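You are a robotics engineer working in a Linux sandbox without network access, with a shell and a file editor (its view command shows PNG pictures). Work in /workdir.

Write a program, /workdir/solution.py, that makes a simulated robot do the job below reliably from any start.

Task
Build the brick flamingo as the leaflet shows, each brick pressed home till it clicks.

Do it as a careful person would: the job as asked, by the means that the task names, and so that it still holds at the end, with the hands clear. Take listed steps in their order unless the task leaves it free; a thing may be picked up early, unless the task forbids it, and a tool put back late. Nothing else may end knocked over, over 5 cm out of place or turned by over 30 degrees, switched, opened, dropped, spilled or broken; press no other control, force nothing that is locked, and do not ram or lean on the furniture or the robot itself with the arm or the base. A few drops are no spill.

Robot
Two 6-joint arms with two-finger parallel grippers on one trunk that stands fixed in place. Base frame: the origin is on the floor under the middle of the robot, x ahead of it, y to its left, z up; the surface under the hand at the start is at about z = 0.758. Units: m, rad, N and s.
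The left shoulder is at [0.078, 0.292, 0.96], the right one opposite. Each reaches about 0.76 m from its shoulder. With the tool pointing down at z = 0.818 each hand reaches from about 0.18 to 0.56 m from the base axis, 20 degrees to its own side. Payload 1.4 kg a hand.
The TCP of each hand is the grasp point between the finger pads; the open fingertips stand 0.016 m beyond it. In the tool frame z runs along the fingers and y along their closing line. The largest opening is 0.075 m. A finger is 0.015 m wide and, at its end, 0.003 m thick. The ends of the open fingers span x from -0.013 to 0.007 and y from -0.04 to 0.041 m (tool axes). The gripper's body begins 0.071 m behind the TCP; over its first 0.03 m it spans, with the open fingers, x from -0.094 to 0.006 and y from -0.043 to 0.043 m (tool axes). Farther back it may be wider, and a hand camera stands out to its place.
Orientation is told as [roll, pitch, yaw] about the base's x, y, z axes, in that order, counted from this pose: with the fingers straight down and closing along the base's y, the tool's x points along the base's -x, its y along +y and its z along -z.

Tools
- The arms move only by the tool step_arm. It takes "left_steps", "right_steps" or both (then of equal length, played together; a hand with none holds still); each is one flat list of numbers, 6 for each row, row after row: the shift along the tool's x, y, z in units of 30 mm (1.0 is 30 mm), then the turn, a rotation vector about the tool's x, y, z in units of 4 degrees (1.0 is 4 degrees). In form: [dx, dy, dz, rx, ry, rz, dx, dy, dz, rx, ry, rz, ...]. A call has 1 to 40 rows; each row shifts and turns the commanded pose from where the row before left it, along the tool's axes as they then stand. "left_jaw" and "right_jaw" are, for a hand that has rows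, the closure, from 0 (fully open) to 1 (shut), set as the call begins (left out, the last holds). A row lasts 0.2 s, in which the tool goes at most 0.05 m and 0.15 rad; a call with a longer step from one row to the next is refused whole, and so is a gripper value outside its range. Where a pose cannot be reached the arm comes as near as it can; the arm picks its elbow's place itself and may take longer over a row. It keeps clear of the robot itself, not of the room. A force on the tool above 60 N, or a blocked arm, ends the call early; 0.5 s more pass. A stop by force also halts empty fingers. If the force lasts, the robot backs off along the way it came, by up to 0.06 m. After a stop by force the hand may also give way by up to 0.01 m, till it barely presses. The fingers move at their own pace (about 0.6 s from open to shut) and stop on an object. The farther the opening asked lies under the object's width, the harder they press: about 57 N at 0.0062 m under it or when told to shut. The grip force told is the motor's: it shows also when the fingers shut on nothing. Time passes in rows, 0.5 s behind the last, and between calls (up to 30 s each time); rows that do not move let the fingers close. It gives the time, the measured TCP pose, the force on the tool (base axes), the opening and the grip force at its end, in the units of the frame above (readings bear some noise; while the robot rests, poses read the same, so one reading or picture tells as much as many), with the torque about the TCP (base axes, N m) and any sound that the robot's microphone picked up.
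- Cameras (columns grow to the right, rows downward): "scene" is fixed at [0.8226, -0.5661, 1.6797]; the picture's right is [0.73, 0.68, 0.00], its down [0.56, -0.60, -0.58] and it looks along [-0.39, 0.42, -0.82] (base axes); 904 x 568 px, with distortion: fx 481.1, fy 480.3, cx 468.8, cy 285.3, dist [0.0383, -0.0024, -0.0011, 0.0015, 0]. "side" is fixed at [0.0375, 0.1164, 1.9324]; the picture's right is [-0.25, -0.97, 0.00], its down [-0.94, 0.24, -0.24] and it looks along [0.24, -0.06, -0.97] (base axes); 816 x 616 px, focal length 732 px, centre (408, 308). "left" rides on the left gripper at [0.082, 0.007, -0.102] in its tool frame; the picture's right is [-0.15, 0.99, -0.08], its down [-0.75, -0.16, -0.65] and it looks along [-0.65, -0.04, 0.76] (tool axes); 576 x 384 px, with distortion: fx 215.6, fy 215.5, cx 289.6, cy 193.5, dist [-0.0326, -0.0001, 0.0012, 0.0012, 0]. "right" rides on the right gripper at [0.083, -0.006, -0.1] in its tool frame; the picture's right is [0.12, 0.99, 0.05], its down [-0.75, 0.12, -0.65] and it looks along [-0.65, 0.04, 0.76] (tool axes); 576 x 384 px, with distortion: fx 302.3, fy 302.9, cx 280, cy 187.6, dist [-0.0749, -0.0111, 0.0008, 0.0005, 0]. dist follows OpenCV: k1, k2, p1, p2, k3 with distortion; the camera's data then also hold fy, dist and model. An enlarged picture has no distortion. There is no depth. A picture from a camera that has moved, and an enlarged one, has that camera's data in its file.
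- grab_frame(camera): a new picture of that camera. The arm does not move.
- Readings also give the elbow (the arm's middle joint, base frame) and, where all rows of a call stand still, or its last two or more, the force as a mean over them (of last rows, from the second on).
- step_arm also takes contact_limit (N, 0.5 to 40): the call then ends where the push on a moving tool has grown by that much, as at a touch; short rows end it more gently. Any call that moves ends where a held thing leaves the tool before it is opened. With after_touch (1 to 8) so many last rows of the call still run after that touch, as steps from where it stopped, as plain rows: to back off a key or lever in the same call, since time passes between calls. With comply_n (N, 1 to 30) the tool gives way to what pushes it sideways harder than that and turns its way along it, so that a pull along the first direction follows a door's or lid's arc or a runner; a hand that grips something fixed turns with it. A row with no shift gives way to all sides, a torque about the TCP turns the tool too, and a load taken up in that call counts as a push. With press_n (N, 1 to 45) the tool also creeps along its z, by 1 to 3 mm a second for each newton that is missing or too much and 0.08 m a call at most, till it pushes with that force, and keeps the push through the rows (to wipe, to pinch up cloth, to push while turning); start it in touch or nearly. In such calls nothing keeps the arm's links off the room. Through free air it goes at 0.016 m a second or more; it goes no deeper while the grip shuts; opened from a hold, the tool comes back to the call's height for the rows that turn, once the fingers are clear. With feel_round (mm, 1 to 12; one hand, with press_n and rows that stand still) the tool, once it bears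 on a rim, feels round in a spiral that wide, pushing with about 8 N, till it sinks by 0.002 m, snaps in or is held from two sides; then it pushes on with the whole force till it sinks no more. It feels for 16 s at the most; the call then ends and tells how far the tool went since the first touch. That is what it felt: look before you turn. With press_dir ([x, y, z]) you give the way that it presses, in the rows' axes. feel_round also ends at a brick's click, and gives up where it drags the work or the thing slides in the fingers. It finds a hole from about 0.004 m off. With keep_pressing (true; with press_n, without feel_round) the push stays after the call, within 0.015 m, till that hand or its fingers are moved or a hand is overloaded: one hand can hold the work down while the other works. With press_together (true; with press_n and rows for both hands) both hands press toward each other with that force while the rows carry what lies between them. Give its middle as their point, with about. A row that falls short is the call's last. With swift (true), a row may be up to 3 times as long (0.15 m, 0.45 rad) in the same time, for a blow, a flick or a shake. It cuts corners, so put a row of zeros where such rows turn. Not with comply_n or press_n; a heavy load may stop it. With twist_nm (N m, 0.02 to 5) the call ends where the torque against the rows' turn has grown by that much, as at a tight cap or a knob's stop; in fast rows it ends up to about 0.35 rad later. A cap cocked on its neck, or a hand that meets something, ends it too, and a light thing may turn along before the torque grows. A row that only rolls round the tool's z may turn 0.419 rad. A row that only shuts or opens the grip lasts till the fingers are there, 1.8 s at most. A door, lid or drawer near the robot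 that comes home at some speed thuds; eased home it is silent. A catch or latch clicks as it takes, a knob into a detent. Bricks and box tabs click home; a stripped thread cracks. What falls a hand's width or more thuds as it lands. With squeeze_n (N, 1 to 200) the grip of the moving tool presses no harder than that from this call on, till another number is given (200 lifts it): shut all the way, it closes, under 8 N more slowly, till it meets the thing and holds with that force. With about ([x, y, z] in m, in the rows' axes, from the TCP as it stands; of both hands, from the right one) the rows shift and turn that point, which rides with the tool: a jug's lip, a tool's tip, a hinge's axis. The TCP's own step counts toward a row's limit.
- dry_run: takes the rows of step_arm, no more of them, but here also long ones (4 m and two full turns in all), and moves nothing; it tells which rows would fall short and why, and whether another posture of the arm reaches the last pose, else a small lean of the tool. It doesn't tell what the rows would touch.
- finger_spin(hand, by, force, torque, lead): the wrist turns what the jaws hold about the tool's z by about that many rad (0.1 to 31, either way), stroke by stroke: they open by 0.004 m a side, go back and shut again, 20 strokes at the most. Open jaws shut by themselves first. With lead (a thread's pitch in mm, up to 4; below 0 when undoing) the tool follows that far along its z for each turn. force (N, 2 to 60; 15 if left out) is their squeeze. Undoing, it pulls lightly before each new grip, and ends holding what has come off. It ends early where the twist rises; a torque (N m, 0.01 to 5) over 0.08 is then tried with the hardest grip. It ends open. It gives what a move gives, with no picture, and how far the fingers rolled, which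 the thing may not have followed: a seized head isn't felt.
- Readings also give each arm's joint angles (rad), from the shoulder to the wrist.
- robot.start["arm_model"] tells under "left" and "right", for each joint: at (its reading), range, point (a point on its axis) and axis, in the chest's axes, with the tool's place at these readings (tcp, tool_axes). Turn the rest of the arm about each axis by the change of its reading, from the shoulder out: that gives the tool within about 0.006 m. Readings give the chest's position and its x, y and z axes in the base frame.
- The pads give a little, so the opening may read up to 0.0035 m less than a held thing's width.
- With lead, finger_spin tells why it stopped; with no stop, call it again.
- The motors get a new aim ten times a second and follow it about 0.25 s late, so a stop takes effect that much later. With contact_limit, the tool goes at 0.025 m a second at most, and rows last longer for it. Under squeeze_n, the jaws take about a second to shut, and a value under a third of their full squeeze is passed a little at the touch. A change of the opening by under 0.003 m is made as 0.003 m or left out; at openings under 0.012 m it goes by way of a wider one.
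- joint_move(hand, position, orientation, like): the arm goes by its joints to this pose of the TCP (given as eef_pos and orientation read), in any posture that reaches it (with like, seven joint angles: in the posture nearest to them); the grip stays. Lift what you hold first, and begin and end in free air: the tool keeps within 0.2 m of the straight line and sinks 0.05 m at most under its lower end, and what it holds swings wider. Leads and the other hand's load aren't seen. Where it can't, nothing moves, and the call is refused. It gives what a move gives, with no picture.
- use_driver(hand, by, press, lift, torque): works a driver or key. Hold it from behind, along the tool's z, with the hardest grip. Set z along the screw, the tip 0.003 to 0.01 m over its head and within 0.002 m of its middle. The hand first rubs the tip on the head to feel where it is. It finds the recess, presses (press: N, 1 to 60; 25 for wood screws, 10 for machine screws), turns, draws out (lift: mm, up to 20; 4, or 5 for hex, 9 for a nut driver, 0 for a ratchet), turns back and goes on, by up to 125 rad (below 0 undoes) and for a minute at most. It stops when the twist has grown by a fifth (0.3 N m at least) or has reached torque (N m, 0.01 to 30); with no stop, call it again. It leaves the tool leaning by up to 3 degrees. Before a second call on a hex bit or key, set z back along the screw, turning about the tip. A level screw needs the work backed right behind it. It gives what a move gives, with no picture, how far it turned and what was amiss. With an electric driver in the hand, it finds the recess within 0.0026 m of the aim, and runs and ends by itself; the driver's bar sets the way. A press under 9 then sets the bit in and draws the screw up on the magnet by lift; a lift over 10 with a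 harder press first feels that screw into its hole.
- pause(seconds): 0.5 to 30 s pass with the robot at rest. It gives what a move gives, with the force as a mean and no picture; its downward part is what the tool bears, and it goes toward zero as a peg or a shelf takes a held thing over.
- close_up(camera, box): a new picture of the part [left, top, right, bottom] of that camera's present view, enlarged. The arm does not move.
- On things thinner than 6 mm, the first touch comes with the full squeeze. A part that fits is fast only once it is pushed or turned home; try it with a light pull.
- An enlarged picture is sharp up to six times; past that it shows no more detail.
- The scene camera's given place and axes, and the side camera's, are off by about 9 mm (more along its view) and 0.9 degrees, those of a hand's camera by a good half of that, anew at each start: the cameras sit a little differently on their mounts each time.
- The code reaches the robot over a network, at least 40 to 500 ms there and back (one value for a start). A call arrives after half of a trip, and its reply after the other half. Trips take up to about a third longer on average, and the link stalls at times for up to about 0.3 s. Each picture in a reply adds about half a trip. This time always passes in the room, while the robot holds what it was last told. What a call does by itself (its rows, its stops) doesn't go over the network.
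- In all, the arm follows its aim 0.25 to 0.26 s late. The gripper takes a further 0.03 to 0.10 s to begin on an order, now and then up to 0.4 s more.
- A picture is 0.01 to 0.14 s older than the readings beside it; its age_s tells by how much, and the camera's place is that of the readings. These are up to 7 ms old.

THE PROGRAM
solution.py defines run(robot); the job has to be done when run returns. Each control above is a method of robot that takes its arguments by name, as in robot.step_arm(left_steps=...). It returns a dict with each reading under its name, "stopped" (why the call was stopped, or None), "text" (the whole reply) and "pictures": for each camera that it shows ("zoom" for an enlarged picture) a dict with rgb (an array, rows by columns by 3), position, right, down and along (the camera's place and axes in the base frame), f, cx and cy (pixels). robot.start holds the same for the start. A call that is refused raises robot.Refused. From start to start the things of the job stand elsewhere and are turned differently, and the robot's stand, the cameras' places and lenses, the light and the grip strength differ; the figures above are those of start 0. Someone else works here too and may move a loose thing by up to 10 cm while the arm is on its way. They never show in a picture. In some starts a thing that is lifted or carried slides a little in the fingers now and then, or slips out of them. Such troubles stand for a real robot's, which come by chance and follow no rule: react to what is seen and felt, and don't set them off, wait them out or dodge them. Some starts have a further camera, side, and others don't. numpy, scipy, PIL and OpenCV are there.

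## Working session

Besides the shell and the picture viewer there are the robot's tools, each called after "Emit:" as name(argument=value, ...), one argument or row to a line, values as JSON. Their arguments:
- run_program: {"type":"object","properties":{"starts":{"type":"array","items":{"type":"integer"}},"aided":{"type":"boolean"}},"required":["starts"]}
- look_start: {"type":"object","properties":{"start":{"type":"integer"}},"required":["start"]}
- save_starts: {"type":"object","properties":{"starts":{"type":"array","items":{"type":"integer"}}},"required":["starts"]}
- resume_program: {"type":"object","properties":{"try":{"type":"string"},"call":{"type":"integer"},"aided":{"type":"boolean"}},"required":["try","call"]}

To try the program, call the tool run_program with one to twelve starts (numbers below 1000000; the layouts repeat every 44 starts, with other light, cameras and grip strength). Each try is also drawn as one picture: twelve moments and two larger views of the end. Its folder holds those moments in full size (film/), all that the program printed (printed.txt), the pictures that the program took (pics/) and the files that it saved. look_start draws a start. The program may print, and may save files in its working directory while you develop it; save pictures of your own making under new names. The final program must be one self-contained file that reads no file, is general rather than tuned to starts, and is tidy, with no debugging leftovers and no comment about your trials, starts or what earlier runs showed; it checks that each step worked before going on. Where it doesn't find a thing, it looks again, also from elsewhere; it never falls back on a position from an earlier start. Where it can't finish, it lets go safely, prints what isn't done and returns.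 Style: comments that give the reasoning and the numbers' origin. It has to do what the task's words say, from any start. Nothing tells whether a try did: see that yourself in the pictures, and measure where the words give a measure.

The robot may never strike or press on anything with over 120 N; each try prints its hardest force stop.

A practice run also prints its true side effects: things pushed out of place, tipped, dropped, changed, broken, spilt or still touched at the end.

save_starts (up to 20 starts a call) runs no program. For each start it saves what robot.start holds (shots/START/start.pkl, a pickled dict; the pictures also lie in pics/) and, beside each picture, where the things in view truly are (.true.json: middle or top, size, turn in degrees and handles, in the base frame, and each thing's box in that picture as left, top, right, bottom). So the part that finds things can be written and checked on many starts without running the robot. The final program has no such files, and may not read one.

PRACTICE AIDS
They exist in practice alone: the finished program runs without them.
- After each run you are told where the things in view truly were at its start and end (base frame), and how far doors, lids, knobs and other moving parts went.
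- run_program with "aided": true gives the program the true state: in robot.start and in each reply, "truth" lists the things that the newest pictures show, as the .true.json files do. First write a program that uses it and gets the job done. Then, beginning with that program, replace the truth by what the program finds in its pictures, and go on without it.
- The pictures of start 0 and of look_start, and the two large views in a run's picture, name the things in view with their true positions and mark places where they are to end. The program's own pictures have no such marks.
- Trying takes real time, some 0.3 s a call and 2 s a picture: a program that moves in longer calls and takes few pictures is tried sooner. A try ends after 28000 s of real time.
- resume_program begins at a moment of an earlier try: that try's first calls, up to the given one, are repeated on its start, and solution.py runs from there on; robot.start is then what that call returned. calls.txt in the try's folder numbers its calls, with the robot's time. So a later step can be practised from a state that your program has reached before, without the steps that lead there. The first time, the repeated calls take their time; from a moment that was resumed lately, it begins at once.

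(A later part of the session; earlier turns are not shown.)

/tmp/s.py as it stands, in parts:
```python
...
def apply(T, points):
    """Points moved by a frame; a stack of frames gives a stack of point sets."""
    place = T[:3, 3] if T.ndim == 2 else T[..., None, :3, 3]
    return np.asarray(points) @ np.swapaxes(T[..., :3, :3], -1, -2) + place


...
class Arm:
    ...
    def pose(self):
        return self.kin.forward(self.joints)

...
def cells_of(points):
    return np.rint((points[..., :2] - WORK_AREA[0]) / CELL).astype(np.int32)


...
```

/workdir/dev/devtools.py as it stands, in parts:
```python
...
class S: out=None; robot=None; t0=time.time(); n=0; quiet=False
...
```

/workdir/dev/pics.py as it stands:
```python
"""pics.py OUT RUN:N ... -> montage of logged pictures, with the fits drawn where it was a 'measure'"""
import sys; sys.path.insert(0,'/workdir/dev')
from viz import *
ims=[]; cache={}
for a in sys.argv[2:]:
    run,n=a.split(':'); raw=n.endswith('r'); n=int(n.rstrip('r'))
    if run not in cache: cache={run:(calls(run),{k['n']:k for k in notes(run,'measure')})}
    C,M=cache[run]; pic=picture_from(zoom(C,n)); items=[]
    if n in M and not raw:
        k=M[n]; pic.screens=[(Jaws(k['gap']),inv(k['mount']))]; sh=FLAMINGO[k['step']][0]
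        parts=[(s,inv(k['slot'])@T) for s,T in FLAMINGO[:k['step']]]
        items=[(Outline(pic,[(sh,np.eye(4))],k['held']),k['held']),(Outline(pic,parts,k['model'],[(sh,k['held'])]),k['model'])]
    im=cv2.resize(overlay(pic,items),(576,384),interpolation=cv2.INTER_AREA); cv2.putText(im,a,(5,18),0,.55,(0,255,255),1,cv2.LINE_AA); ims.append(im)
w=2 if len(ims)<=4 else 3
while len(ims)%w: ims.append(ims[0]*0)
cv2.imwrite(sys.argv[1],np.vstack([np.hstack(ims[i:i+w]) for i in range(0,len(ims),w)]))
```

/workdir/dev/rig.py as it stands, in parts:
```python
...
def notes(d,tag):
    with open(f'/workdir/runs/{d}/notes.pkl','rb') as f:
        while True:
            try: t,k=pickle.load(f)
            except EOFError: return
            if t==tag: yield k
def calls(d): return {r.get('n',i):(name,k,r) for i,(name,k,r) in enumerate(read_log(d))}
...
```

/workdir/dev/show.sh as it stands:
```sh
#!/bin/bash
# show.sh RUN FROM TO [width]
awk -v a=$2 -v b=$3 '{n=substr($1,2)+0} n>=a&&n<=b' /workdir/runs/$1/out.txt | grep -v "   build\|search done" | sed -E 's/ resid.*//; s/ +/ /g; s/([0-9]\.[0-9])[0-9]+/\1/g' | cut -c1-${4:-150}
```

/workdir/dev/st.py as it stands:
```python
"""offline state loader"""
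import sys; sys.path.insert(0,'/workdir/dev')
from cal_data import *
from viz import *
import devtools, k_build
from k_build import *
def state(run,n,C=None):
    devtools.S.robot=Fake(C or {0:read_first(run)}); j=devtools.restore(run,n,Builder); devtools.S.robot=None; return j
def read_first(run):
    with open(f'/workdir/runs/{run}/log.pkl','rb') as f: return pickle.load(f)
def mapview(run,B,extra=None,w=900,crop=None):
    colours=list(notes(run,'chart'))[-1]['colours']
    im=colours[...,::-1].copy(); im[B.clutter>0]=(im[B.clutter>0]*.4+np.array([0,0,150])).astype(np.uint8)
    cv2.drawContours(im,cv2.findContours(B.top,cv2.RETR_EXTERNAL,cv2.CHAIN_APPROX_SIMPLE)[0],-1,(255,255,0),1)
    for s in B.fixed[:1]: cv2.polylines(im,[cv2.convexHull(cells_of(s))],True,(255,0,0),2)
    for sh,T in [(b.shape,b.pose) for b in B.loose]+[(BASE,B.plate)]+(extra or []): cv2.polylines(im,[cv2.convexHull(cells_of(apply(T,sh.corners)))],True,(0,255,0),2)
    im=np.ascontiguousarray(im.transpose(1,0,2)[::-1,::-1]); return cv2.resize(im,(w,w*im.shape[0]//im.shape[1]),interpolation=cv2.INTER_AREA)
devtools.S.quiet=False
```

View /tmp/p.png

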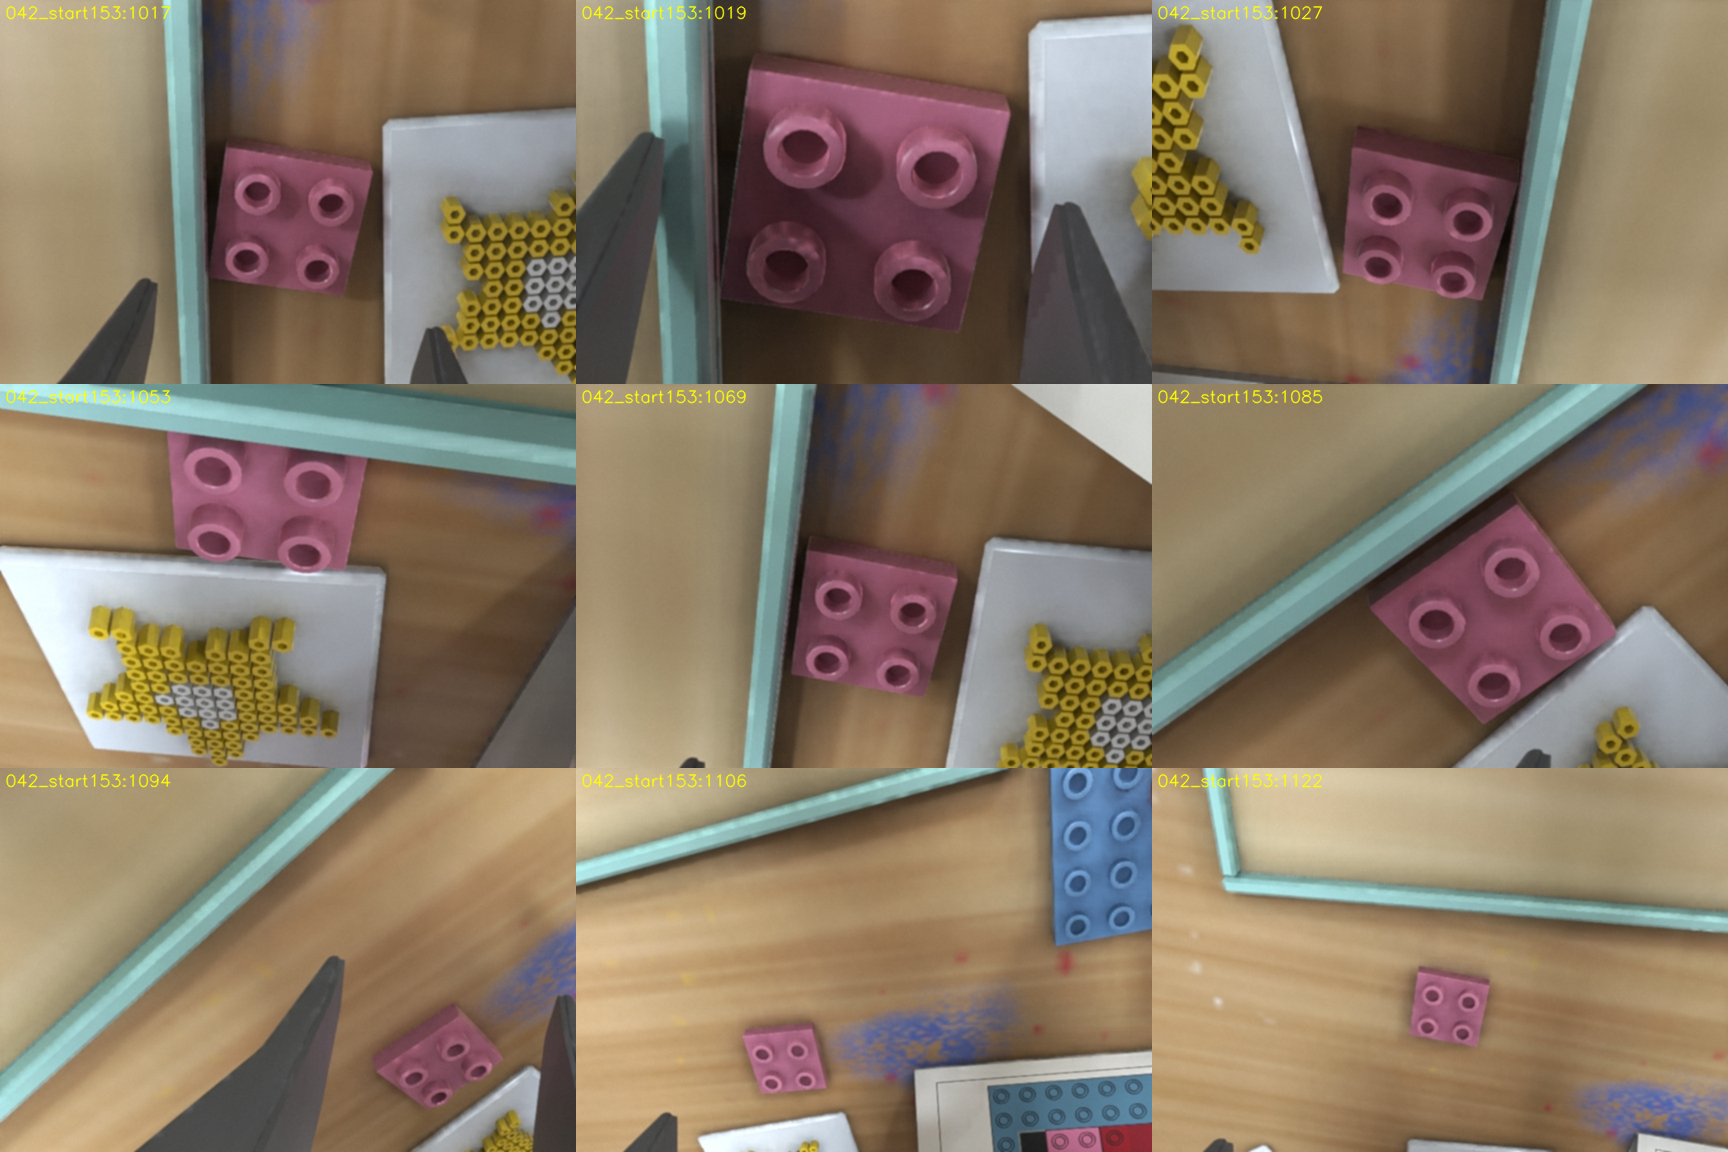

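```bash
cd /workdir && cat dev/near.py | head -60; sed -n '/^class Finger/,/^class Jaws/p' src/b_shapes.py; cat > /tmp/c.py <<'E'
import sys; sys.path.insert(0,'/workdir/dev')
from st import *
devtools.S.quiet=True
ims=[]
for run,n,name in (('042_start153',1015,'pink 2x2 plate'),('042_start149',372,'red slope'),('042_start149',443,'red slope')):
    j=state(run,n); B=j.bench; b=[b for b in B.loose if b.shape.name==name][0]
    colours=list(notes(run,'chart'))[-1]['colours']
    c=cells_of(b.pose[:3,3]); r=55; k=5
    sl=(slice(c[1]-r,c[1]+r),slice(c[0]-r,c[0]+r))
    im=cv2.resize(colours[sl][...,::-1].copy(),None,fx=k,fy=k); m=cv2.resize(np.uint8(B.clutter[sl]),None,fx=k,fy=k,interpolation=0)
    im[m>0]=(im[m>0]*.5+np.array([0,0,120])).astype(np.uint8)
    m=cv2.resize(np.uint8(B.seen_closely[sl]),None,fx=k,fy=k,interpolation=0)
    cv2.drawContours(im,cv2.findContours(m,cv2.RETR_LIST,cv2.CHAIN_APPROX_SIMPLE)[0],-1,(255,255,0),1)
    for o in B.loose: cv2.polylines(im,[cv2.convexHull((cells_of(apply(o.pose,o.shape.corners))-c+r)*k)],True,(0,255,0),1)
    ims.append(im)
cv2.imwrite('/tmp/p.png',np.hstack(ims))
E
python3 /tmp/c.py
```

```text
"""collect survey close-ups of bricks -> /workdir/dev/near.pkl"""
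import sys,re; sys.path.insert(0,'/workdir/dev')
from recog import *
devtools.S.quiet=True
out=[]
for run in ['039_start134','039_start109','039_start121','036_start105','036_start110','039_start126','036_start47','039_start118','039_start116']:
    C=calls(run); n0=[k['n'] for k in notes(run,'state')][1]; j=state(run,n0,C)
    for l in open(f'/workdir/runs/{run}/out.txt'):
        m=re.match(r'#(\d+)\s+new (.*?) \[(.*?)\]',l)
        if m and int(m.group(1))<=n0:
            p=np.array(m.group(3).split(),float)*MM; b=min(j.bench.loose,key=lambda b:norm(b.pose[:3,3]-p))
            pic=hand_picture(j,C,int(m.group(1)))
            out.append((run,int(m.group(1)),np.uint8(pic.rgb),pic.f,pic.centre,pic.camera,pic.screens[0][1],b.shape.name,b.pose,[(x.shape.name,x.pose) for x in j.bench.loose],j.bench.plate))
pickle.dump(out,open('/workdir/dev/near.pkl','wb')); print(len(out),out[0][2].shape)
class Finger:
    """One finger in the tool's axes, with its pad in the plane y = 0."""

    # Measured in the hand cameras' pictures (mm): the outline that they see,
    # up the outer edge, over the tip and down the pad's far edge ...
    OUTLINE = [(5.5, 7.5, -7), (6.3, 2.9, 16), (6.3, 0, 16), (-4.8, 0, 16), (-18.6, 0, 0), (-39, 1.8, -20)]
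    # ... and cross-sections as (z, far x, thickness); the near side is at x = 6.5.
    SECTIONS = [(16, -5, 3), (-7, -26, 8), (-40, -66, 26)]

    def __init__(self, side):
        nodes = np.array(self.OUTLINE) * [MM, side * MM, MM]
        edges = [straight_edge(a, b) for a, b in zip(nodes, nodes[1:])]
        self.points, self.tangents = (np.vstack(part) for part in zip(*edges))
        rings = [[(x, y, z + 0.5) for x in (7, far - 0.5) for y in (-0.3, thick + 0.5)]
                 for z, far, thick in self.SECTIONS]
        self.pieces = [Convex(np.array(a + b) * [MM, side * MM, MM]) for a, b in zip(rings, rings[1:])]

    def hides(self, points, eye):
        return np.any([piece.hides(points, eye) for piece in self.pieces], axis=0)


class Jaws:
```

View /tmp/p.png

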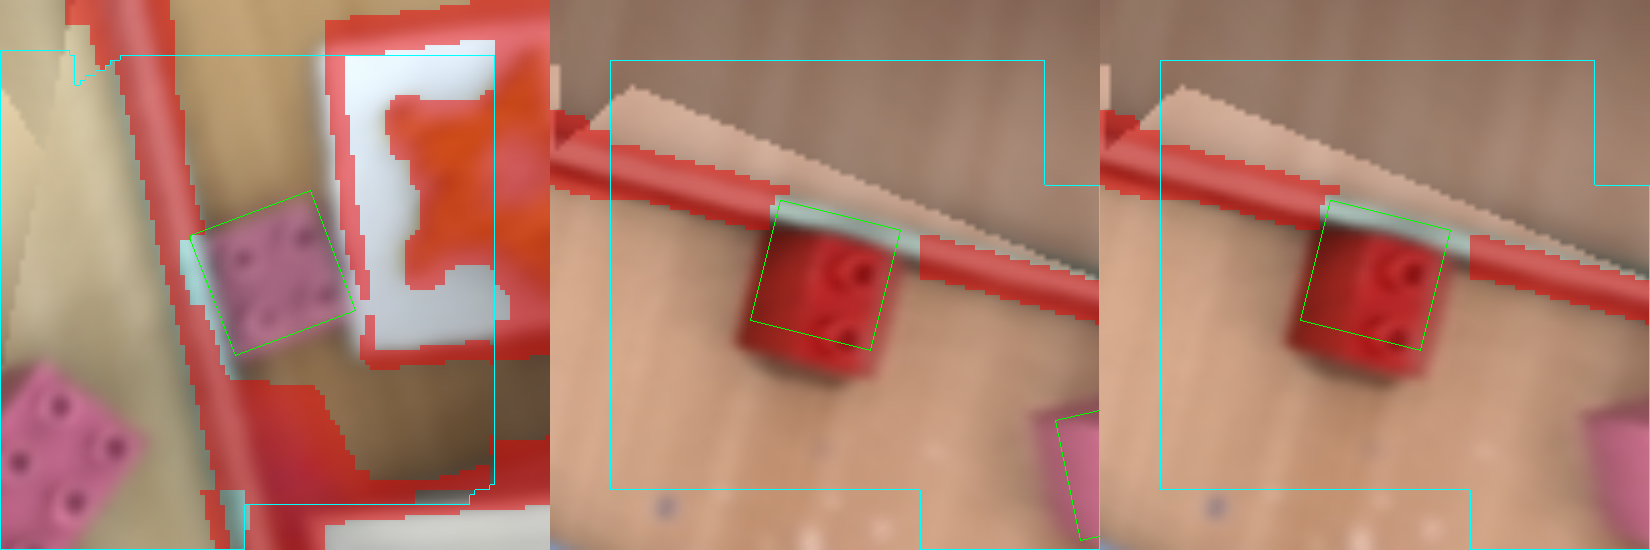

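```bash
cd /workdir && dev/show.sh 042_start150 170 360 150 | grep -v "gently" | head -90; grep -a "INTERR" runs/042_start150/out.txt | head -2
```

```text
#170 left [-0.6 2.9 1.5 -0.0 0.2 -0.4]
#170 BUILT 1
#170 -- state, built 1 t 294 cpu 28.1
#170 plan (1.0)
#170 pick left orange round brick [382 11 756] lean [0.0] twist 0 pad [0.0 0.0 16] [-0.6 0.8 -0.1 -0.7 0.0 1.3]
#172 again orange round brick 0.8 True [3.6 -3.8 2.1] 1.1 () 100
#174 down 0.7 [-0.2 -0.6 -0.4] [0.0 -0.9 2.9]
#176 settled [-0.4 -0.1 -0.4]
#180 hold 0.7 [-0.8 0.6 0.5 -0.5 -0.4 0.1] 31
#180 deliver [0.5 0.8 0.6 inf] inf
#182 attach left orange round brick [-0.6 0.9 -0.2 -0.6 -0.0 -1.6] lean 0.7
#183 INTERRUPTED the left arm stopped: stopped in row 15 (left hand): the held thing left the tool; the commanded pose is now the measured one
#185 -- state, built 1 t 325 cpu 29.5
#185 plan (1.2)
#185 pick left orange round brick [528 160 755] lean [0.0] twist 0 pad [0.0 0.0 16] [-0.3 1.0 -0.4 -0.5 0.0 -1.7]
#188 again orange round brick 0.7 True [0.5 -1.1 1.1] 0.9 () 96.1
#190 down 0.7 [-0.3 -2.5 0.0] [-0.5 2.1 2.7]
#194 settled [-0.6 -0.4 2.2]
#198 hold 0.8 [-0.5 -0.2 -2.0 -0.7 0.5 -0.3] 30.7
#198 deliver [inf 4.6 0.4 2.3] inf
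#200 attach left orange round brick [-0.5 1.0 -0.6 -0.4 0.0 -0.3] lean 0.8
#202 hold 0.9 [-0.1 -0.0 0.1 -0.0 0.1 0.0] 30.7
#203 measure 0.9 0.6 off [-2.6 -2.2 31 -0.2 0.2 0.2] slip [-0.0 0.0 0.0] place [0.6 -0.0 0.6 -0.0] F -0.4
#205 measure 0.8 0.6 off [0.5 -1.0 14 0.1 -0.2 0.0] slip [0.0 0.0 -0.0] place [0.2 0.2 -0.5 -0.0] F 0.9
#205 hover 0 miss 4.8 [-1.8 -4.4 4.2 -0.8 0.5 -0.0]
#207 measure 0.7 0.6 off [0.4 0.1 4.6 0.2 -0.3 -0.1] slip [-0.0 -0.0 -0.0] place [0.0 -0.3 -0.0 -0.1] F 0.4
#207 hover 1 miss 0.6 [0.5 -0.1 4.1 0.1 -0.2 -0.1]
#208 landed
#209 measure 0.7 0.6 off [-0.1 -0.0 3.1 0.2 -0.3 -0.1] slip [-0.0 0.0 0.0] place [0.5 0.2 0.1 -0.0] F 3.7
#210 press 12 click
#211 measure 0.7 0.6 off [-0.1 -0.0 0.0 -0.0 -0.1 -0.1] slip [0.0 0.0 -0.0] place [0.1 -0.3 0.2 0.0] F 2.7
#215 left [0.9 -0.0 0.6 0.4 -0.0 0.1]
#215 BUILT 2
#215 -- state, built 2 t 400 cpu 36.4
#215 plan (0.9)
#215 pick left orange round brick [395 -56 756] lean [0.0] twist 0 pad [0.0 0.0 16] [-0.8 1.0 -0.5 -0.5 0.0 -1.5]
#217 again orange round brick 0.0 False [-4.6 -9.6 4.8] 1.8 () -72.9
#217 INTERRUPTED the orange round brick is no longer there
#219 -- state, built 2 t 408 cpu 36.9
#219 plan (5.5)
#219 pick right orange round brick [643 -282 758] lean [30] twist 0 pad [0.0 0.0 20] [0.0 1.0 -0.5 -1.0 -0.0 -0.1]
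#223 again orange round brick 0.8 True [3.2 -0.5 1.7] 0.5 () 112
#225 down 0.8 [-0.5 2.1 -0.1] [0.1 -1.9 4.2]
#229 settled [-2.5 -1.1 -2.3]
#233 hold 0.8 [-0.2 0.6 -0.0 0.4 -0.1 0.4] 31
#233 deliver [inf inf 3.9 inf] inf
#235 attach right orange round brick [0.8 1.0 -0.4 -1.0 0.0 0.0] lean 29.8
#237 hold 0.9 [-0.0 -0.1 -0.0 -0.2 0.2 0.0] 31
#238 measure 0.8 0.7 off [-1.6 -0.5 37 0.3 0.2 -0.0] slip [0.3 0.1 -0.1] place [-0.7 1.0 0.2 0.0] F 2.8
#240 measure 0.8 0.7 off [-7.1 5.1 24 1.0 0.9 0.8] slip [-0.4 -0.2 0.1] place [2.3 1.6 -0.1 -0.5] F 3
#240 hover 0 miss 2.9 [-2.6 0.2 4.2 -0.5 -0.3 0.8]
#242 measure 0.6 0.4 off [-6.6 4.5 20 2.1 2.0 -1.4] slip [0.5 0.2 -0.3] place [-3.8 3.8 -0.6 1.1] F 4.3
#242 hover 1 miss 3.6 [-3.1 0.6 4.2 0.8 1.0 -1.4]
#244 measure 0.7 0.3 off [0.9 -10 4.9 -0.9 -1.1 -0.9] slip [0.0 -0.0 -0.0] place [5.1 3.6 -0.1 1.1] F 6.3
#244 INTERRUPTED the brick or the model is not where it was
#245 -- state, built 2 t 487 cpu 41
#246 hold 0.8 [-0.4 0.3 -0.2 -0.0 -0.1 0.0] 31
#246 deliver [inf inf 9.7 inf] 5.6
#246 put right orange round brick [354 96 756] -75
#248 hold 0.9 [-0.2 0.1 -0.0 -0.0 0.1 0.2] 31
#249 landed [0.1 -2.0 0.7 -0.0 -0.1 -0.0]
#253 left brick 0.8 [0.6 0.8 0.9 -0.3 0.5 -0.0]
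#253 -- state, built 2 t 503 cpu 41.6
#253 plan (1.0)
#253 pick left orange round brick [353 96 758] lean [0.0] twist 0 pad [0.0 0.0 16] [-0.4 0.6 0.2 -0.8 0.0 1.0]
#257 again orange round brick 0.7 True [-0.5 -8.5 -1.3] 0.9 ((orange round brick 98.3)) 98.3
#259 down 0.7 [0.8 -0.5 -0.9] [-2.5 1.2 2.7]
#260 settled [-0.4 -0.0 0.6]
#264 hold 0.7 [-0.2 0.0 -0.6 -0.9 -0.0 -0.1] 30.7
#264 deliver [inf 0.3 1.0 inf] inf
#267 INTERRUPTED the model has moved
#268 -- state, built 2 t 529 cpu 43.9
#269 hold 0.7 [0.0 -0.0 0.1 -0.1 0.0 -0.1] 30.7
#269 deliver [inf 0.4 0.6 inf] inf
#271 attach left orange round brick [-0.5 1.0 -0.5 -0.5 -0.0 -0.6] lean 1.0
#273 hold 0.8 [0.0 0.0 0.2 0.4 -0.4 0.0] 30.7
#274 measure 0.8 0.7 off [0.8 0.5 35 0.5 0.3 -0.2] slip [0.0 0.1 -0.0] place [-1.8 -0.9 0.0 0.2] F 5.7
#276 measure 0.8 0.7 off [-2.3 -2.0 35 0.5 0.6 0.2] slip [0.0 0.1 -0.1] place [2.1 1.9 -0.6 -0.3] F 11.8
#276 hover 0 miss 10.2 [5.7 -8.3 8.4 -1.6 -1.9 0.2]
#278 measure 0.9 0.0 off [-7.5 -7.3 -4.3 -0.6 1.7 1.0] slip [-0.0 0.0 -0.0] place [5.2 8.0 9.1 -1.2] F 10.5
#278 INTERRUPTED the brick or the model is not where it was
#279 -- state, built 2 t 564 cpu 46
#280 hold 0.9 [0.0 0.0 -0.1 -0.1 -0.2 0.0] 30.7
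#280 deliver [inf 6.4 0.6 inf] inf
#282 INTERRUPTED the model has moved
#283 -- state, built 2 t 570 cpu 46.8
#284 hold 0.8 [-0.0 0.1 -0.1 0.0 0.1 0.0] 30.7
#284 deliver [1.2 1.6 0.7 inf] inf
#286 attach left orange round brick [-0.4 0.8 -0.2 -0.6 0.0 1.0] lean 1.0
#288 hold 0.7 [-0.0 -0.0 0.0 -0.0 -0.0 0.0] 30.7
#183 INTERRUPTED the left arm stopped: stopped in row 15 (left hand): the held thing left the tool; the commanded pose is now the measured one
#217 INTERRUPTED the orange round brick is no longer there
```

```bash
cd /workdir && R=042_start150; python3 dev/pics.py /tmp/p.png $R:180 $R:182 $R:200 $R:215 $R:235 $R:238 $R:267 $R:274 $R:282; python3 - <<'E'
import sys; sys.path.insert(0,'/workdir/dev')
from viz import *
C=calls('042_start150')
for n in (176,177,178,179,181,183,184): print(n,C[n][0],{k:(v if not k.endswith('steps') else len(v)//6) for k,v in C[n][1].items()},{k:v for k,v in C[n][2].items() if k in('heard','left_finger_gap','left_gripper_force','left_eef_pos','left_wrist_force','stopped')})
E
```

```text
176 step_arm {'left_steps': 1} {'stopped': None, 'left_eef_pos': [0.3812, 0.0146, 0.7828], 'left_wrist_force': [0.7, -0.2, 0.2], 'left_finger_gap': 0.0446, 'left_gripper_force': 0.2}
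177 step_arm {'squeeze_n': 2, 'left_jaw': 1.0, 'left_steps': 5} {'stopped': None, 'left_eef_pos': [0.3811, 0.0147, 0.7828], 'left_wrist_force': [-2.5, 1.8, -0.4], 'left_finger_gap': 0.0319, 'left_gripper_force': 6.4}
178 step_arm {'left_jaw': 1.0, 'squeeze_n': 200, 'left_steps': 2} {'stopped': None, 'left_eef_pos': [0.3812, 0.0148, 0.7828], 'left_wrist_force': [-2.0, 0.7, -0.2], 'left_finger_gap': 0.031, 'left_gripper_force': 47.1}
179 step_arm {'left_steps': 5} {'stopped': None, 'left_eef_pos': [0.3807, 0.0158, 0.8263], 'left_wrist_force': [-0.1, 0.2, -2.0], 'left_finger_gap': 0.031, 'left_gripper_force': 47.0}
181 step_arm {'left_steps': 5} {'stopped': None, 'left_eef_pos': [0.4289, 0.0675, 0.892], 'left_wrist_force': [3.6, -2.4, -0.3], 'left_finger_gap': 0.031, 'left_gripper_force': 47.5}
183 step_arm {'left_steps': 23} {'stopped': 'stopped in row 15 (left hand): the held thing left the tool; the commanded pose is now the measured one', 'left_eef_pos': [0.4269, 0.1001, 0.852], 'left_wrist_force': [0.2, 0.4, 1.9], 'left_finger_gap': 0.0, 'left_gripper_force': 39.1}
184 step_arm {'left_jaw': 0.9333333333333333, 'squeeze_n': 200, 'left_steps': 2} {'stopped': None, 'left_eef_pos': [0.4274, 0.1008, 0.8524], 'left_wrist_force': [1.1, -0.6, 0.3], 'left_finger_gap': 0.0059, 'left_gripper_force': 0.1}
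```

View /tmp/p.png

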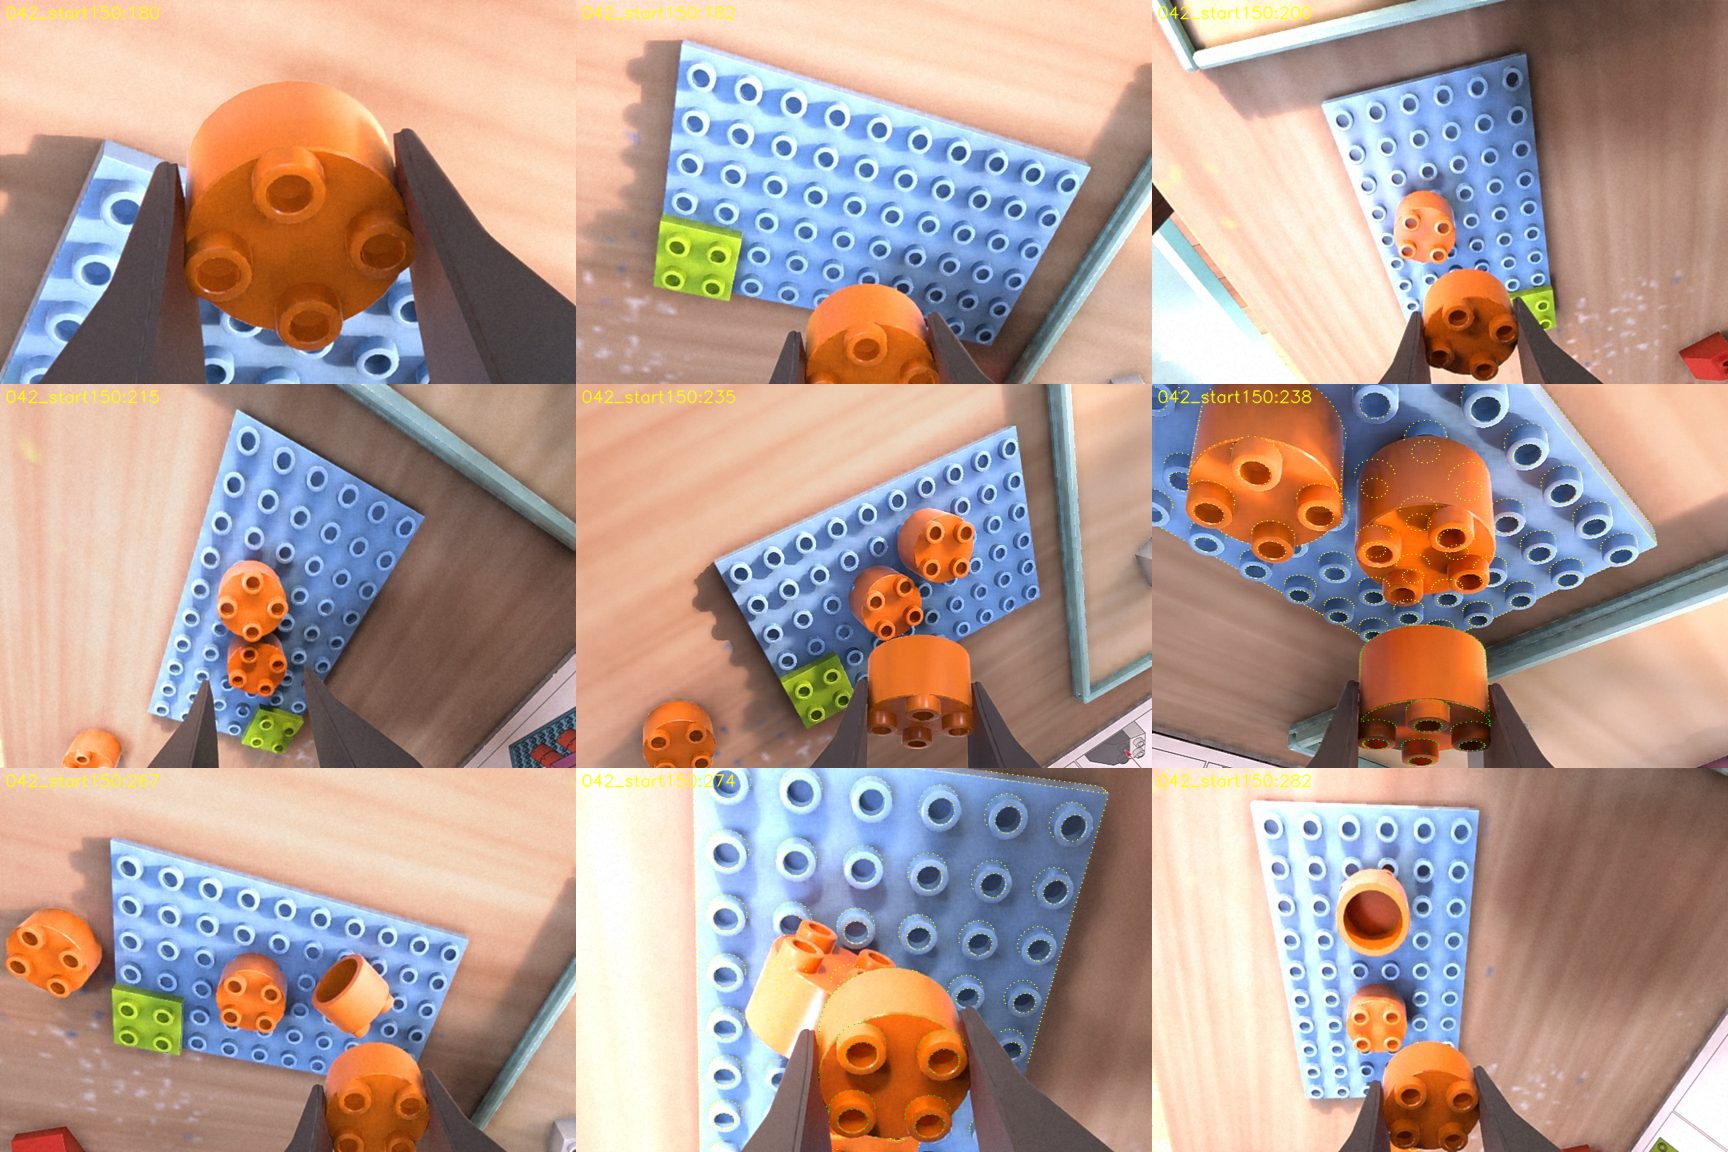

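```bash
cd /workdir && grep -a "white\|INTERR\|search done, missing \[.\+\]\|BUILT\|missing (.\+)" runs/042_start155/out.txt | sed -E 's/ +/ /g; s/([0-9]\.[0-9])[0-9]+/\1/g' | cut -c1-150 | head -80;  grep -a " new " runs/042_start155/out.txt | sed -E 's/ +/ /g' | grep -v white
```

```text
#94 new white 1x2 brick [585 106 756] -22.4 0
#133 new white slope [332 112 760] 160 0
#513 search done, missing (orange round brick pink 2x6 brick)
#513 pick left white 1x2 brick [585 106 756] lean [30] twist 0 pad [0.0 0.0 16] [-0.3 0.9 -0.2 -1.1 -0.0 -0.0]
#515 again white 1x2 brick 0.2 False [-0.1 1.7 3.0] 8.9 () 30.8
#515 INTERRUPTED the white 1x2 brick is no longer there
#519 INTERRUPTED the green 2x2 plate is no longer there
#552 BUILT 1
#578 BUILT 2
#608 BUILT 3
#633 INTERRUPTED the orange round brick is no longer there
#670 BUILT 4
#740 BUILT 5
#935 INTERRUPTED something lies where the brick was to be put down
#977 BUILT 6
#977 pick left white slope [332 112 760] lean [0.0] twist 0 pad [-3.0 0.0 13] [-0.5 0.6 0.3 -0.9 0.0 0.2]
#979 again white slope 0.4 False [0.0 -1.6 -3.1] 1.1 () 106
#990 attach left white slope [-0.4 0.7 -0.1 -0.5 0.0 1.8] lean 1.9
#1014 BUILT 7
#1018 INTERRUPTED the pink 2x4 brick has moved
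#1080 BUILT 8
#1114 BUILT 9
#1165 BUILT 10
#1193 BUILT 11
#1226 BUILT 12
#1266 new white 1x2 brick [584 108 757] -23 0
#1266 pick left white 1x2 brick [584 108 757] lean [18] twist 15 pad [0.0 0.0 21] [-0.3 1.0 -0.4 -0.8 0.1 1.4]
#1268 again white 1x2 brick 9.8e-05 False [0.7 0.4 3.3] 0.3 () 45.8
#1268 INTERRUPTED the white 1x2 brick is no longer there
#1510 new white 1x2 brick [584 108 762] -22.8 0
#1510 pick left white 1x2 brick [584 108 762] lean [30] twist 14 pad [0.0 0.0 16] [-0.3 0.9 -0.3 -1.1 -0.1 -0.2]
#1512 again white 1x2 brick 0.3 False [0.6 0.6 -3.9] 0.6 () 53.1
#1512 INTERRUPTED the white 1x2 brick is no longer there
#1574 new white 1x2 brick [585 109 757] -22.8 0
#1574 pick right white 1x2 brick [585 109 757] lean [51] twist 0 pad [0.0 0.0 16] [0.5 1.4 -1.0 -1.1 0.4 0.4]
#1578 again white 1x2 brick 0.8 False [-1.0 -11 8.2] 0.8 () 67.4
#1588 put right white 1x2 brick [330 156 758] 0
#1595 pick left white 1x2 brick [330 156 760] lean [0.0] twist 0 pad [0.0 0.0 13] [-0.4 0.5 0.4 -0.9 0.0 0.4]
#1599 again white 1x2 brick 0.0 False [-5.5 -4.2 -6.2] 3.8 () 42.4
#1599 INTERRUPTED the white 1x2 brick is no longer there
#1965 search done, missing (white 1x2 brick)
#80 new pink 2x2 plate [509 -393 754] -69.5 0
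#80 new orange round brick [521 -266 759] -76.8 0
#82 new red slope [381 -270 760] -90.1 0
#83 new orange round brick [303 -157 758] -20.6 0
#85 new pink 2x4 brick [640 -232 755] -110 0
#93 new pink round brick [514 -28 758] -102 0
#94 new black slope [570 14 756] 1.85 0
#96 new pink 2x3 brick [412 -10 758] -24.5 0
#108 new green 2x2 plate [435 416 762] -1.78 0
#139 new orange round brick [307 283 758] -114 0
#141 new green 2x2 plate [463 356 770] -96.7 0
#458 new pink round brick [567 248 758] -136 0
#638 new orange round brick [323 -44 757] -136 0
#710 new orange round brick [463 357 760] -96.5 0
#920 new pink 2x6 brick [625 419 760] -105 0
```

```bash
cd /workdir && cat src/d_find.py; cat /tmp/g.py dev/recog.py
```

```text
from c_fit import *


# ----------------------------------------------------------------------------
# Finding bricks: studs first, then the shape that carries them
# ----------------------------------------------------------------------------

WORK_AREA = np.array([[0.10, -0.80], [0.92, 0.80]])   # the table within the arms' reach
MAP_STEP = 0.6 * MM                                   # pixel size of the view from above

# Hue (degrees), saturation, and logarithm of the brightness against the surroundings:
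# as the cameras usually show them, and how much light and colour cast make them vary.
COLOURS = {"pink": [(-22, 0.42, 0), (13, 0.08, 0.35)], "red": [(1, 0.81, -0.61), (8, 0.12, 0.35)],
           "orange": [(22, 0.85, -0.33), (6, 0.15, 0.35)], "green": [(75, 0.72, -0.43), (10, 0.13, 0.35)],
           "blue": [(208, 0.45, -0.2), (12, 0.1, 0.35)], "white": [(30, 0.1, 0.22), (110, 0.09, 0.3)],
           "black": [(30, 0.12, -1.42), (110, 0.11, 0.3)]}
FORMS = list({shape.build: shape for shape in SHAPES[1:]}.values())     # one of each, whatever its colour


def on_level(picture, pixels, height):
    """Where the rays through these pixels meet a level plane."""
    rays = unit(picture.rays(pixels)) @ picture.camera[:3, :3].T
    eye = picture.camera[:3, 3]
    return eye + rays * (height - eye[2]) / np.minimum(rays[..., 2:], -0.3)


def lens(f, centre):
    return np.array([[f, 0, centre[0]], [0, f, centre[1]], [0, 0, 1]])


def from_above(picture, height, area):
    """The picture as its camera would take it when turned straight down, where
    all stud tops at this height are circles of one size. None if it shows
    nothing of the area."""
    seen = on_level(picture, lattice(*[np.linspace(0, n, 5) for n in picture.size]), height)[:, :2]
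    low, high = np.maximum(seen.min(0), area[0]), np.minimum(seen.max(0), area[1])
    if (high - low).min() < 2 * PITCH:
        return None
    eye = picture.camera[:3, 3]
    camera = frame(np.diag([1.0, -1.0, -1.0]), eye)
    f, centre = (eye[2] - height) / MAP_STEP, np.array([eye[0] - low[0], high[1] - eye[1]]) / MAP_STEP
    warp = lens(picture.f, picture.centre) @ (inv(picture.camera) @ camera)[:3, :3] @ inv(lens(f, centre))
    source = picture.smooth(0.7) if picture.f > 1.5 * f else picture.rgb
    rgb = cv2.warpPerspective(source, warp, tuple(((high - low) / MAP_STEP).astype(int)),
                              flags=cv2.INTER_LINEAR | cv2.WARP_INVERSE_MAP)
    return Picture(rgb, f, centre, camera)


def find_studs(view):
    """Middles and strengths of the double rings that hollow studs show from
    above; the middles as x + iy, in pixels from the point under the camera."""
    y, x = np.mgrid[-11:12, -11:12]
    radius, angle = np.hypot(x, y), np.arctan2(y, x)
    rings = sum(np.exp(-0.5 * ((radius - r / MAP_STEP) / 0.7) ** 2) / r
                for r in (STUD_RADIUS - STUD_BEVEL, HOLE_RADIUS - STUD_BEVEL))
    field = view.directions(0)
    match = sum(cv2.filter2D(field[..., k] * view.legible, -1, rings * wave(2 * angle))
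                for k, wave in enumerate((np.cos, np.sin))) / cv2.filter2D(view.legible, -1, rings)
    rows, columns = np.nonzero((match > 0.33) & (match == cv2.dilate(match, np.ones((21, 21)))))
    return (np.c_[columns, rows] - view.centre) @ [1, -1j], match[rows, columns]


def stud_grids(studs, strength):
    """Groups of studs that stand on one square grid, each as {cell: stud's index}."""
    pitch = PITCH / MAP_STEP
    pairs = np.argwhere(np.triu(np.abs(np.abs(studs[:, None] - studs) / pitch - 1) < 0.17))
    taken = set()
    for i, j in sorted(pairs, key=lambda pair: -strength[pair].min()):
        if i in taken or j in taken:
            continue
        grid, queue, step = {0j: i, 1 + 0j: j}, [0j, 1 + 0j], studs[j] - studs[i]
        for cell in queue:
            for way in (1, 1j, -1, -1j):
                here = studs[grid[cell]]
                ahead = here - studs[grid[cell - way]] if cell - way in grid else step * way
                miss = np.abs(studs - here - ahead)
                if cell + way not in grid and miss.min() < 0.17 * pitch and miss.argmin() not in grid.values():
                    grid[cell + way] = miss.argmin()
                    queue.append(cell + way)
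        if len(grid) > 2:
            taken.update(grid.values())
        yield grid


def kind_of(form, outline, pose):
    """Of the bricks with this form, the one whose colour lies inside the outline; or None."""
    picture, pixels = outline.picture, outline.draw(pose)[0]
    rim = pixels[~outline.on_stud]
    inside, around = (sample(picture.rgb, [rim + share * (rim.mean(0) - rim) for share in shares])
                      for shares in ((0.1, 0.2, 0.35), (-0.3, -0.6)))
    # A face that mirrors a lamp looks pale, so only the darker half counts. That may
    # lie in deep shade, which the studs never do.
    faces, studs = inside[inside.sum(2) <= np.median(inside.sum(2))], sample(picture.rgb, [pixels[outline.on_stud]])[0]
    rgb, around = (np.median(faces, 0) + np.median(studs, 0)) / 2, np.median(around, (0, 1))
    hue, saturation, _ = cv2.cvtColor(rgb[None, None] / 255, cv2.COLOR_RGB2HSV)[0, 0]
    values = np.array([wrap(hue - 60, 360) + 60, saturation, np.log((rgb.mean() + 1) / (around.mean() + 1))])
    odd = {name: np.square((values - usual) / spread).sum() for name, (usual, spread) in COLOURS.items()}
    kind = min((kind for kind in SHAPES if kind.build == form.build), key=lambda kind: odd[kind.colour])
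    return kind if odd[kind.colour] < min(*odd.values(), 17) + 8 else None


def placements(grid, studs, strength, view, forms):
    """The (shape, frame in the room) pairs that would explain a grid of studs."""
    options = []
    for shape in forms:
        own = shape.studs.centres @ [1, 1j]
        cells = np.round((own - own[0]) / PITCH)
        for way in (1, 1j, -1, -1j)[:4 // shape.symmetry]:
            for origin in {seen - cell * way for seen in grid for cell in cells}:
                pairs = [(k, grid[at]) for k, at in enumerate(origin + cells * way) if at in grid]
                if len(pairs) >= 2:
                    mine, theirs = np.array(pairs).T
                    support = strength[theirs].sum() - 0.3 * len(pairs) - 0.1 * (len(own) - len(pairs))
                    options.append((support, shape, own[mine], studs[theirs]))
    options.sort(key=lambda option: -option[0])
    for support, shape, own, seen in options[:8]:
        if support > options[0][0] - 0.3:
            # The grid's apparent size tells how far below the camera it lies.
            gain, origin = np.linalg.lstsq(np.vander(own, 2), seen, rcond=None)[0]
            middle = origin / abs(gain)
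            place = view.camera[:3, 3] + [middle.real, middle.imag, -view.f / abs(gain) - shape.studs.top]
            yield shape, shift(*place) @ turn(EZ * np.angle(gain))


class Sighting:
    """A brick as one picture shows it; its shape is None where the picture doesn't bear it out."""

    def __init__(self, picture, form, guess):
        pose = inv(picture.camera) @ guess
        trust = belief(15 * MM, np.array([6, 6, 10]) * DEG)
        self.fit = fit = Fit(picture, [(form, np.eye(4))], pose, prior=(pose, trust))
        self.pose, self.evidence = picture.camera @ fit.pose, fit.evidence
        self.score = min(fit.outline.score(fit.pose, part) for part in (fit.outline.on_stud, ~fit.outline.on_stud))
        # Seen edge-on, any long line would pass for a row of studs.
        steep = unit(inv(fit.pose)[:3, 3] - form.height * EZ)[2] > np.sin(24 * DEG)
        good = self.score > 0.5 and steep and fit.outline.share > 0.45
        self.shape = kind_of(form, fit.outline, fit.pose) if good else None


def at_height(picture, guess, height):
    """The guess moved along its line of sight to this height; None if that is far.
    From afar a grid's size says little; the table's height says more."""
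    eye = picture.camera[:3, 3]
    ray = guess[:3, 3] - eye
    if abs(height - guess[2, 3]) < 0.12 * abs(ray[2]) and unit(ray)[2] < -0.4:
        return frame(guess[:3, :3], eye + ray * (height - eye[2]) / ray[2])
    return None


def recognise(picture, table, area=WORK_AREA):
    """All bricks that lie studs up in a picture, best first."""
    view = from_above(picture, table + 22 * MM, area)
    if view is None:
        return []
    studs, strength = find_studs(view)
    found = []
    for grid in stud_grids(studs, strength):
        ranked = []
        for shape, guess in placements(grid, studs, strength, view, FORMS if len(grid) <= 16 else []):
            guess = at_height(picture, guess, np.clip(guess[2, 3], table - 8 * MM, table + 12 * MM))
            if guess is not None:
                pose = inv(picture.camera) @ guess
                score, pose = Outline(picture, [(shape, np.eye(4))], pose, most=400).slide(pose, 1 * MM, 1.5)
                ranked.append((score, shape, picture.camera @ pose))
        ranked.sort(key=lambda option: -option[0])
        tried = [Sighting(picture, shape, guess) for score, shape, guess in ranked[:4]
                 if score > max(0.2, 0.6 * ranked[0][0])]
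        found += sorted((sighting for sighting in tried if sighting.shape), key=lambda sighting: sighting.evidence)[-1:]
    return sorted(found, key=lambda sighting: -sighting.evidence)


def locate(picture, parts, guess, radius, screens=(), trust=None):
    """Fit a group of bricks that lies within radius of a guessed frame in the room."""
    pose = inv(picture.camera) @ guess
    step = max(2.0, radius * picture.f / pose[2, 3] / 12)
    pose = Outline(picture, parts, pose, screens, most=700).slide(pose, radius, step)[1]
    prior = None if trust is None else (pose, trust)
    rough = Fit(picture, parts, pose, screens, prior, blur=max(3.0, 1.2 * MM * picture.f / pose[2, 3]))
    return Fit(picture, parts, rough.pose, screens, prior, blur=1.5)


def locate_level(picture, parts, guess, radius, screens=()):
    """The same, but held level at first, so that it can't tip till one edge passes for the next."""
    level = locate(picture, parts, guess, radius, screens, belief(10 * MM, np.array([0.1, 0.1, 5]) * DEG))
    return Fit(picture, parts, level.pose, screens, blur=1.5)


def locate_brick(picture, shape, guess, radius):
    """One stud off, most edges of a long brick still match; so those places are tried, too."""
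    parts, most = [(shape, np.eye(4))], (shape.build[0] - 1) // 2
    fit = max((find(picture, parts, guess, radius) for find in (locate_level, locate)), key=lambda option: option.score)
    others = [Fit(picture, parts, fit.pose @ shift(studs * PITCH)) for studs in range(-most, most + 1) if studs]
    return max([fit] + [other for other in others if other.score > fit.score], key=lambda option: option.evidence)


def best_fit(fits, enough):
    """The first of the fits that scores well enough, or else the best."""
    tried = []
    for fit in fits:
        tried.append(fit)
        if fit.score > enough:
            break
    return max(tried, key=lambda fit: fit.score)


def recognise_build(picture, table, parts, like, screens=()):
    """The fit of the base plate and the parts on it, wherever in the picture; or None."""
    view = from_above(picture, table + BASE.studs.top, WORK_AREA)
    if view is None:
        return None
    studs, strength = find_studs(view)
    guesses = [at_height(picture, guess, np.clip(guess[2, 3], table - 30 * MM, table + 30 * MM))
               for grid in stud_grids(studs, strength) if len(grid) > 12
               for _, guess in placements(grid, studs, strength, view, [BASE])]
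    fits = [locate(picture, parts, nearest_turn(BASE, guess, like) @ way, 2 * MM, screens)
            for guess in guesses if guess is not None for way in BASE.turns[:1 + (len(parts) > 2)]]
    fits.append(locate(picture, parts, like, 10 * MM, screens))
    fits = [fit for fit in fits if tilt_of(picture.camera @ fit.pose) < 35 * DEG]      # not its drawing on the leaflet
    # One stud off, most studs still match; the plate's rim does not.
    rims = [fit.outline.score(fit.pose, ~fit.outline.on_stud) for fit in fits]
    trace("   build", [(fit.score, rim) for fit, rim in zip(fits, rims)])  # DEV
    good = [(fit.score + rim, fit) for fit, rim in zip(fits, rims) if min(fit.score, rim) > 0.62]
    return max(good, key=lambda option: option[0])[1] if good else None
import sys; sys.path.insert(0,'/workdir/dev')
from recog import *
devtools.S.quiet=True
run=sys.argv[1]; P=np.array(sys.argv[2:4],float); C=calls(run); n0=[k['n'] for k in notes(run,'state')][1]; j=state(run,n0,C)
cams={c.name:c for c in j.cameras}
for n in range(55,min(n0,330)+1):
    if C[n][0]=='close_up':
        c=C[n][1]['camera']; p=picture_from(zoom(C,n),cams[c].camera) if c in cams else hand_picture(j,C,n)
        if p.inside(p.project(apply(inv(p.camera),np.r_[P,.77])[None])).all():
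            print(n,c,(on_level(p,p.size/2,.757)*1000).round(),[(s.shape.name,(s.pose[:3,3]/MM).round().tolist(),round(s.score,2)) for s in recognise(p,j.bench.table) if norm(s.pose[:2,3]-P)<.07])
"""recog.py RUN N... : what recognise finds in logged hand pictures"""
import sys; sys.path.insert(0,'/workdir/dev')
from st import *
def hand_picture(j,C,n):
    a={a.hand:a for a in j.arms}[C[n][1]['camera']]; m=n-1
    while C[m][0]=='close_up': m-=1
    a.note(C[m][2]); a.robot.n=n; return a.look(np.zeros((1,3)))
if __name__=='__main__':
    devtools.S.quiet=True
    run=sys.argv[1]; C=calls(run); j=state(run,[k['n'] for k in notes(run,'state')][1],C)
    ns=[int(n) for n in sys.argv[2:] if '-' not in n]+[n for a in sys.argv[2:] if '-' in a for n in range(*map(int,a.split('-'))) if C[n][0]=='close_up' and C[n][1]['camera'] in('left','right')]
    for n in ns:
        r=[(s.shape.name,(s.pose[:3,3]/MM).round().tolist(),round(s.score,2)) for s in recognise(hand_picture(j,C,n),j.bench.table)]
        if r or len(ns)<10: print(n,r)
```

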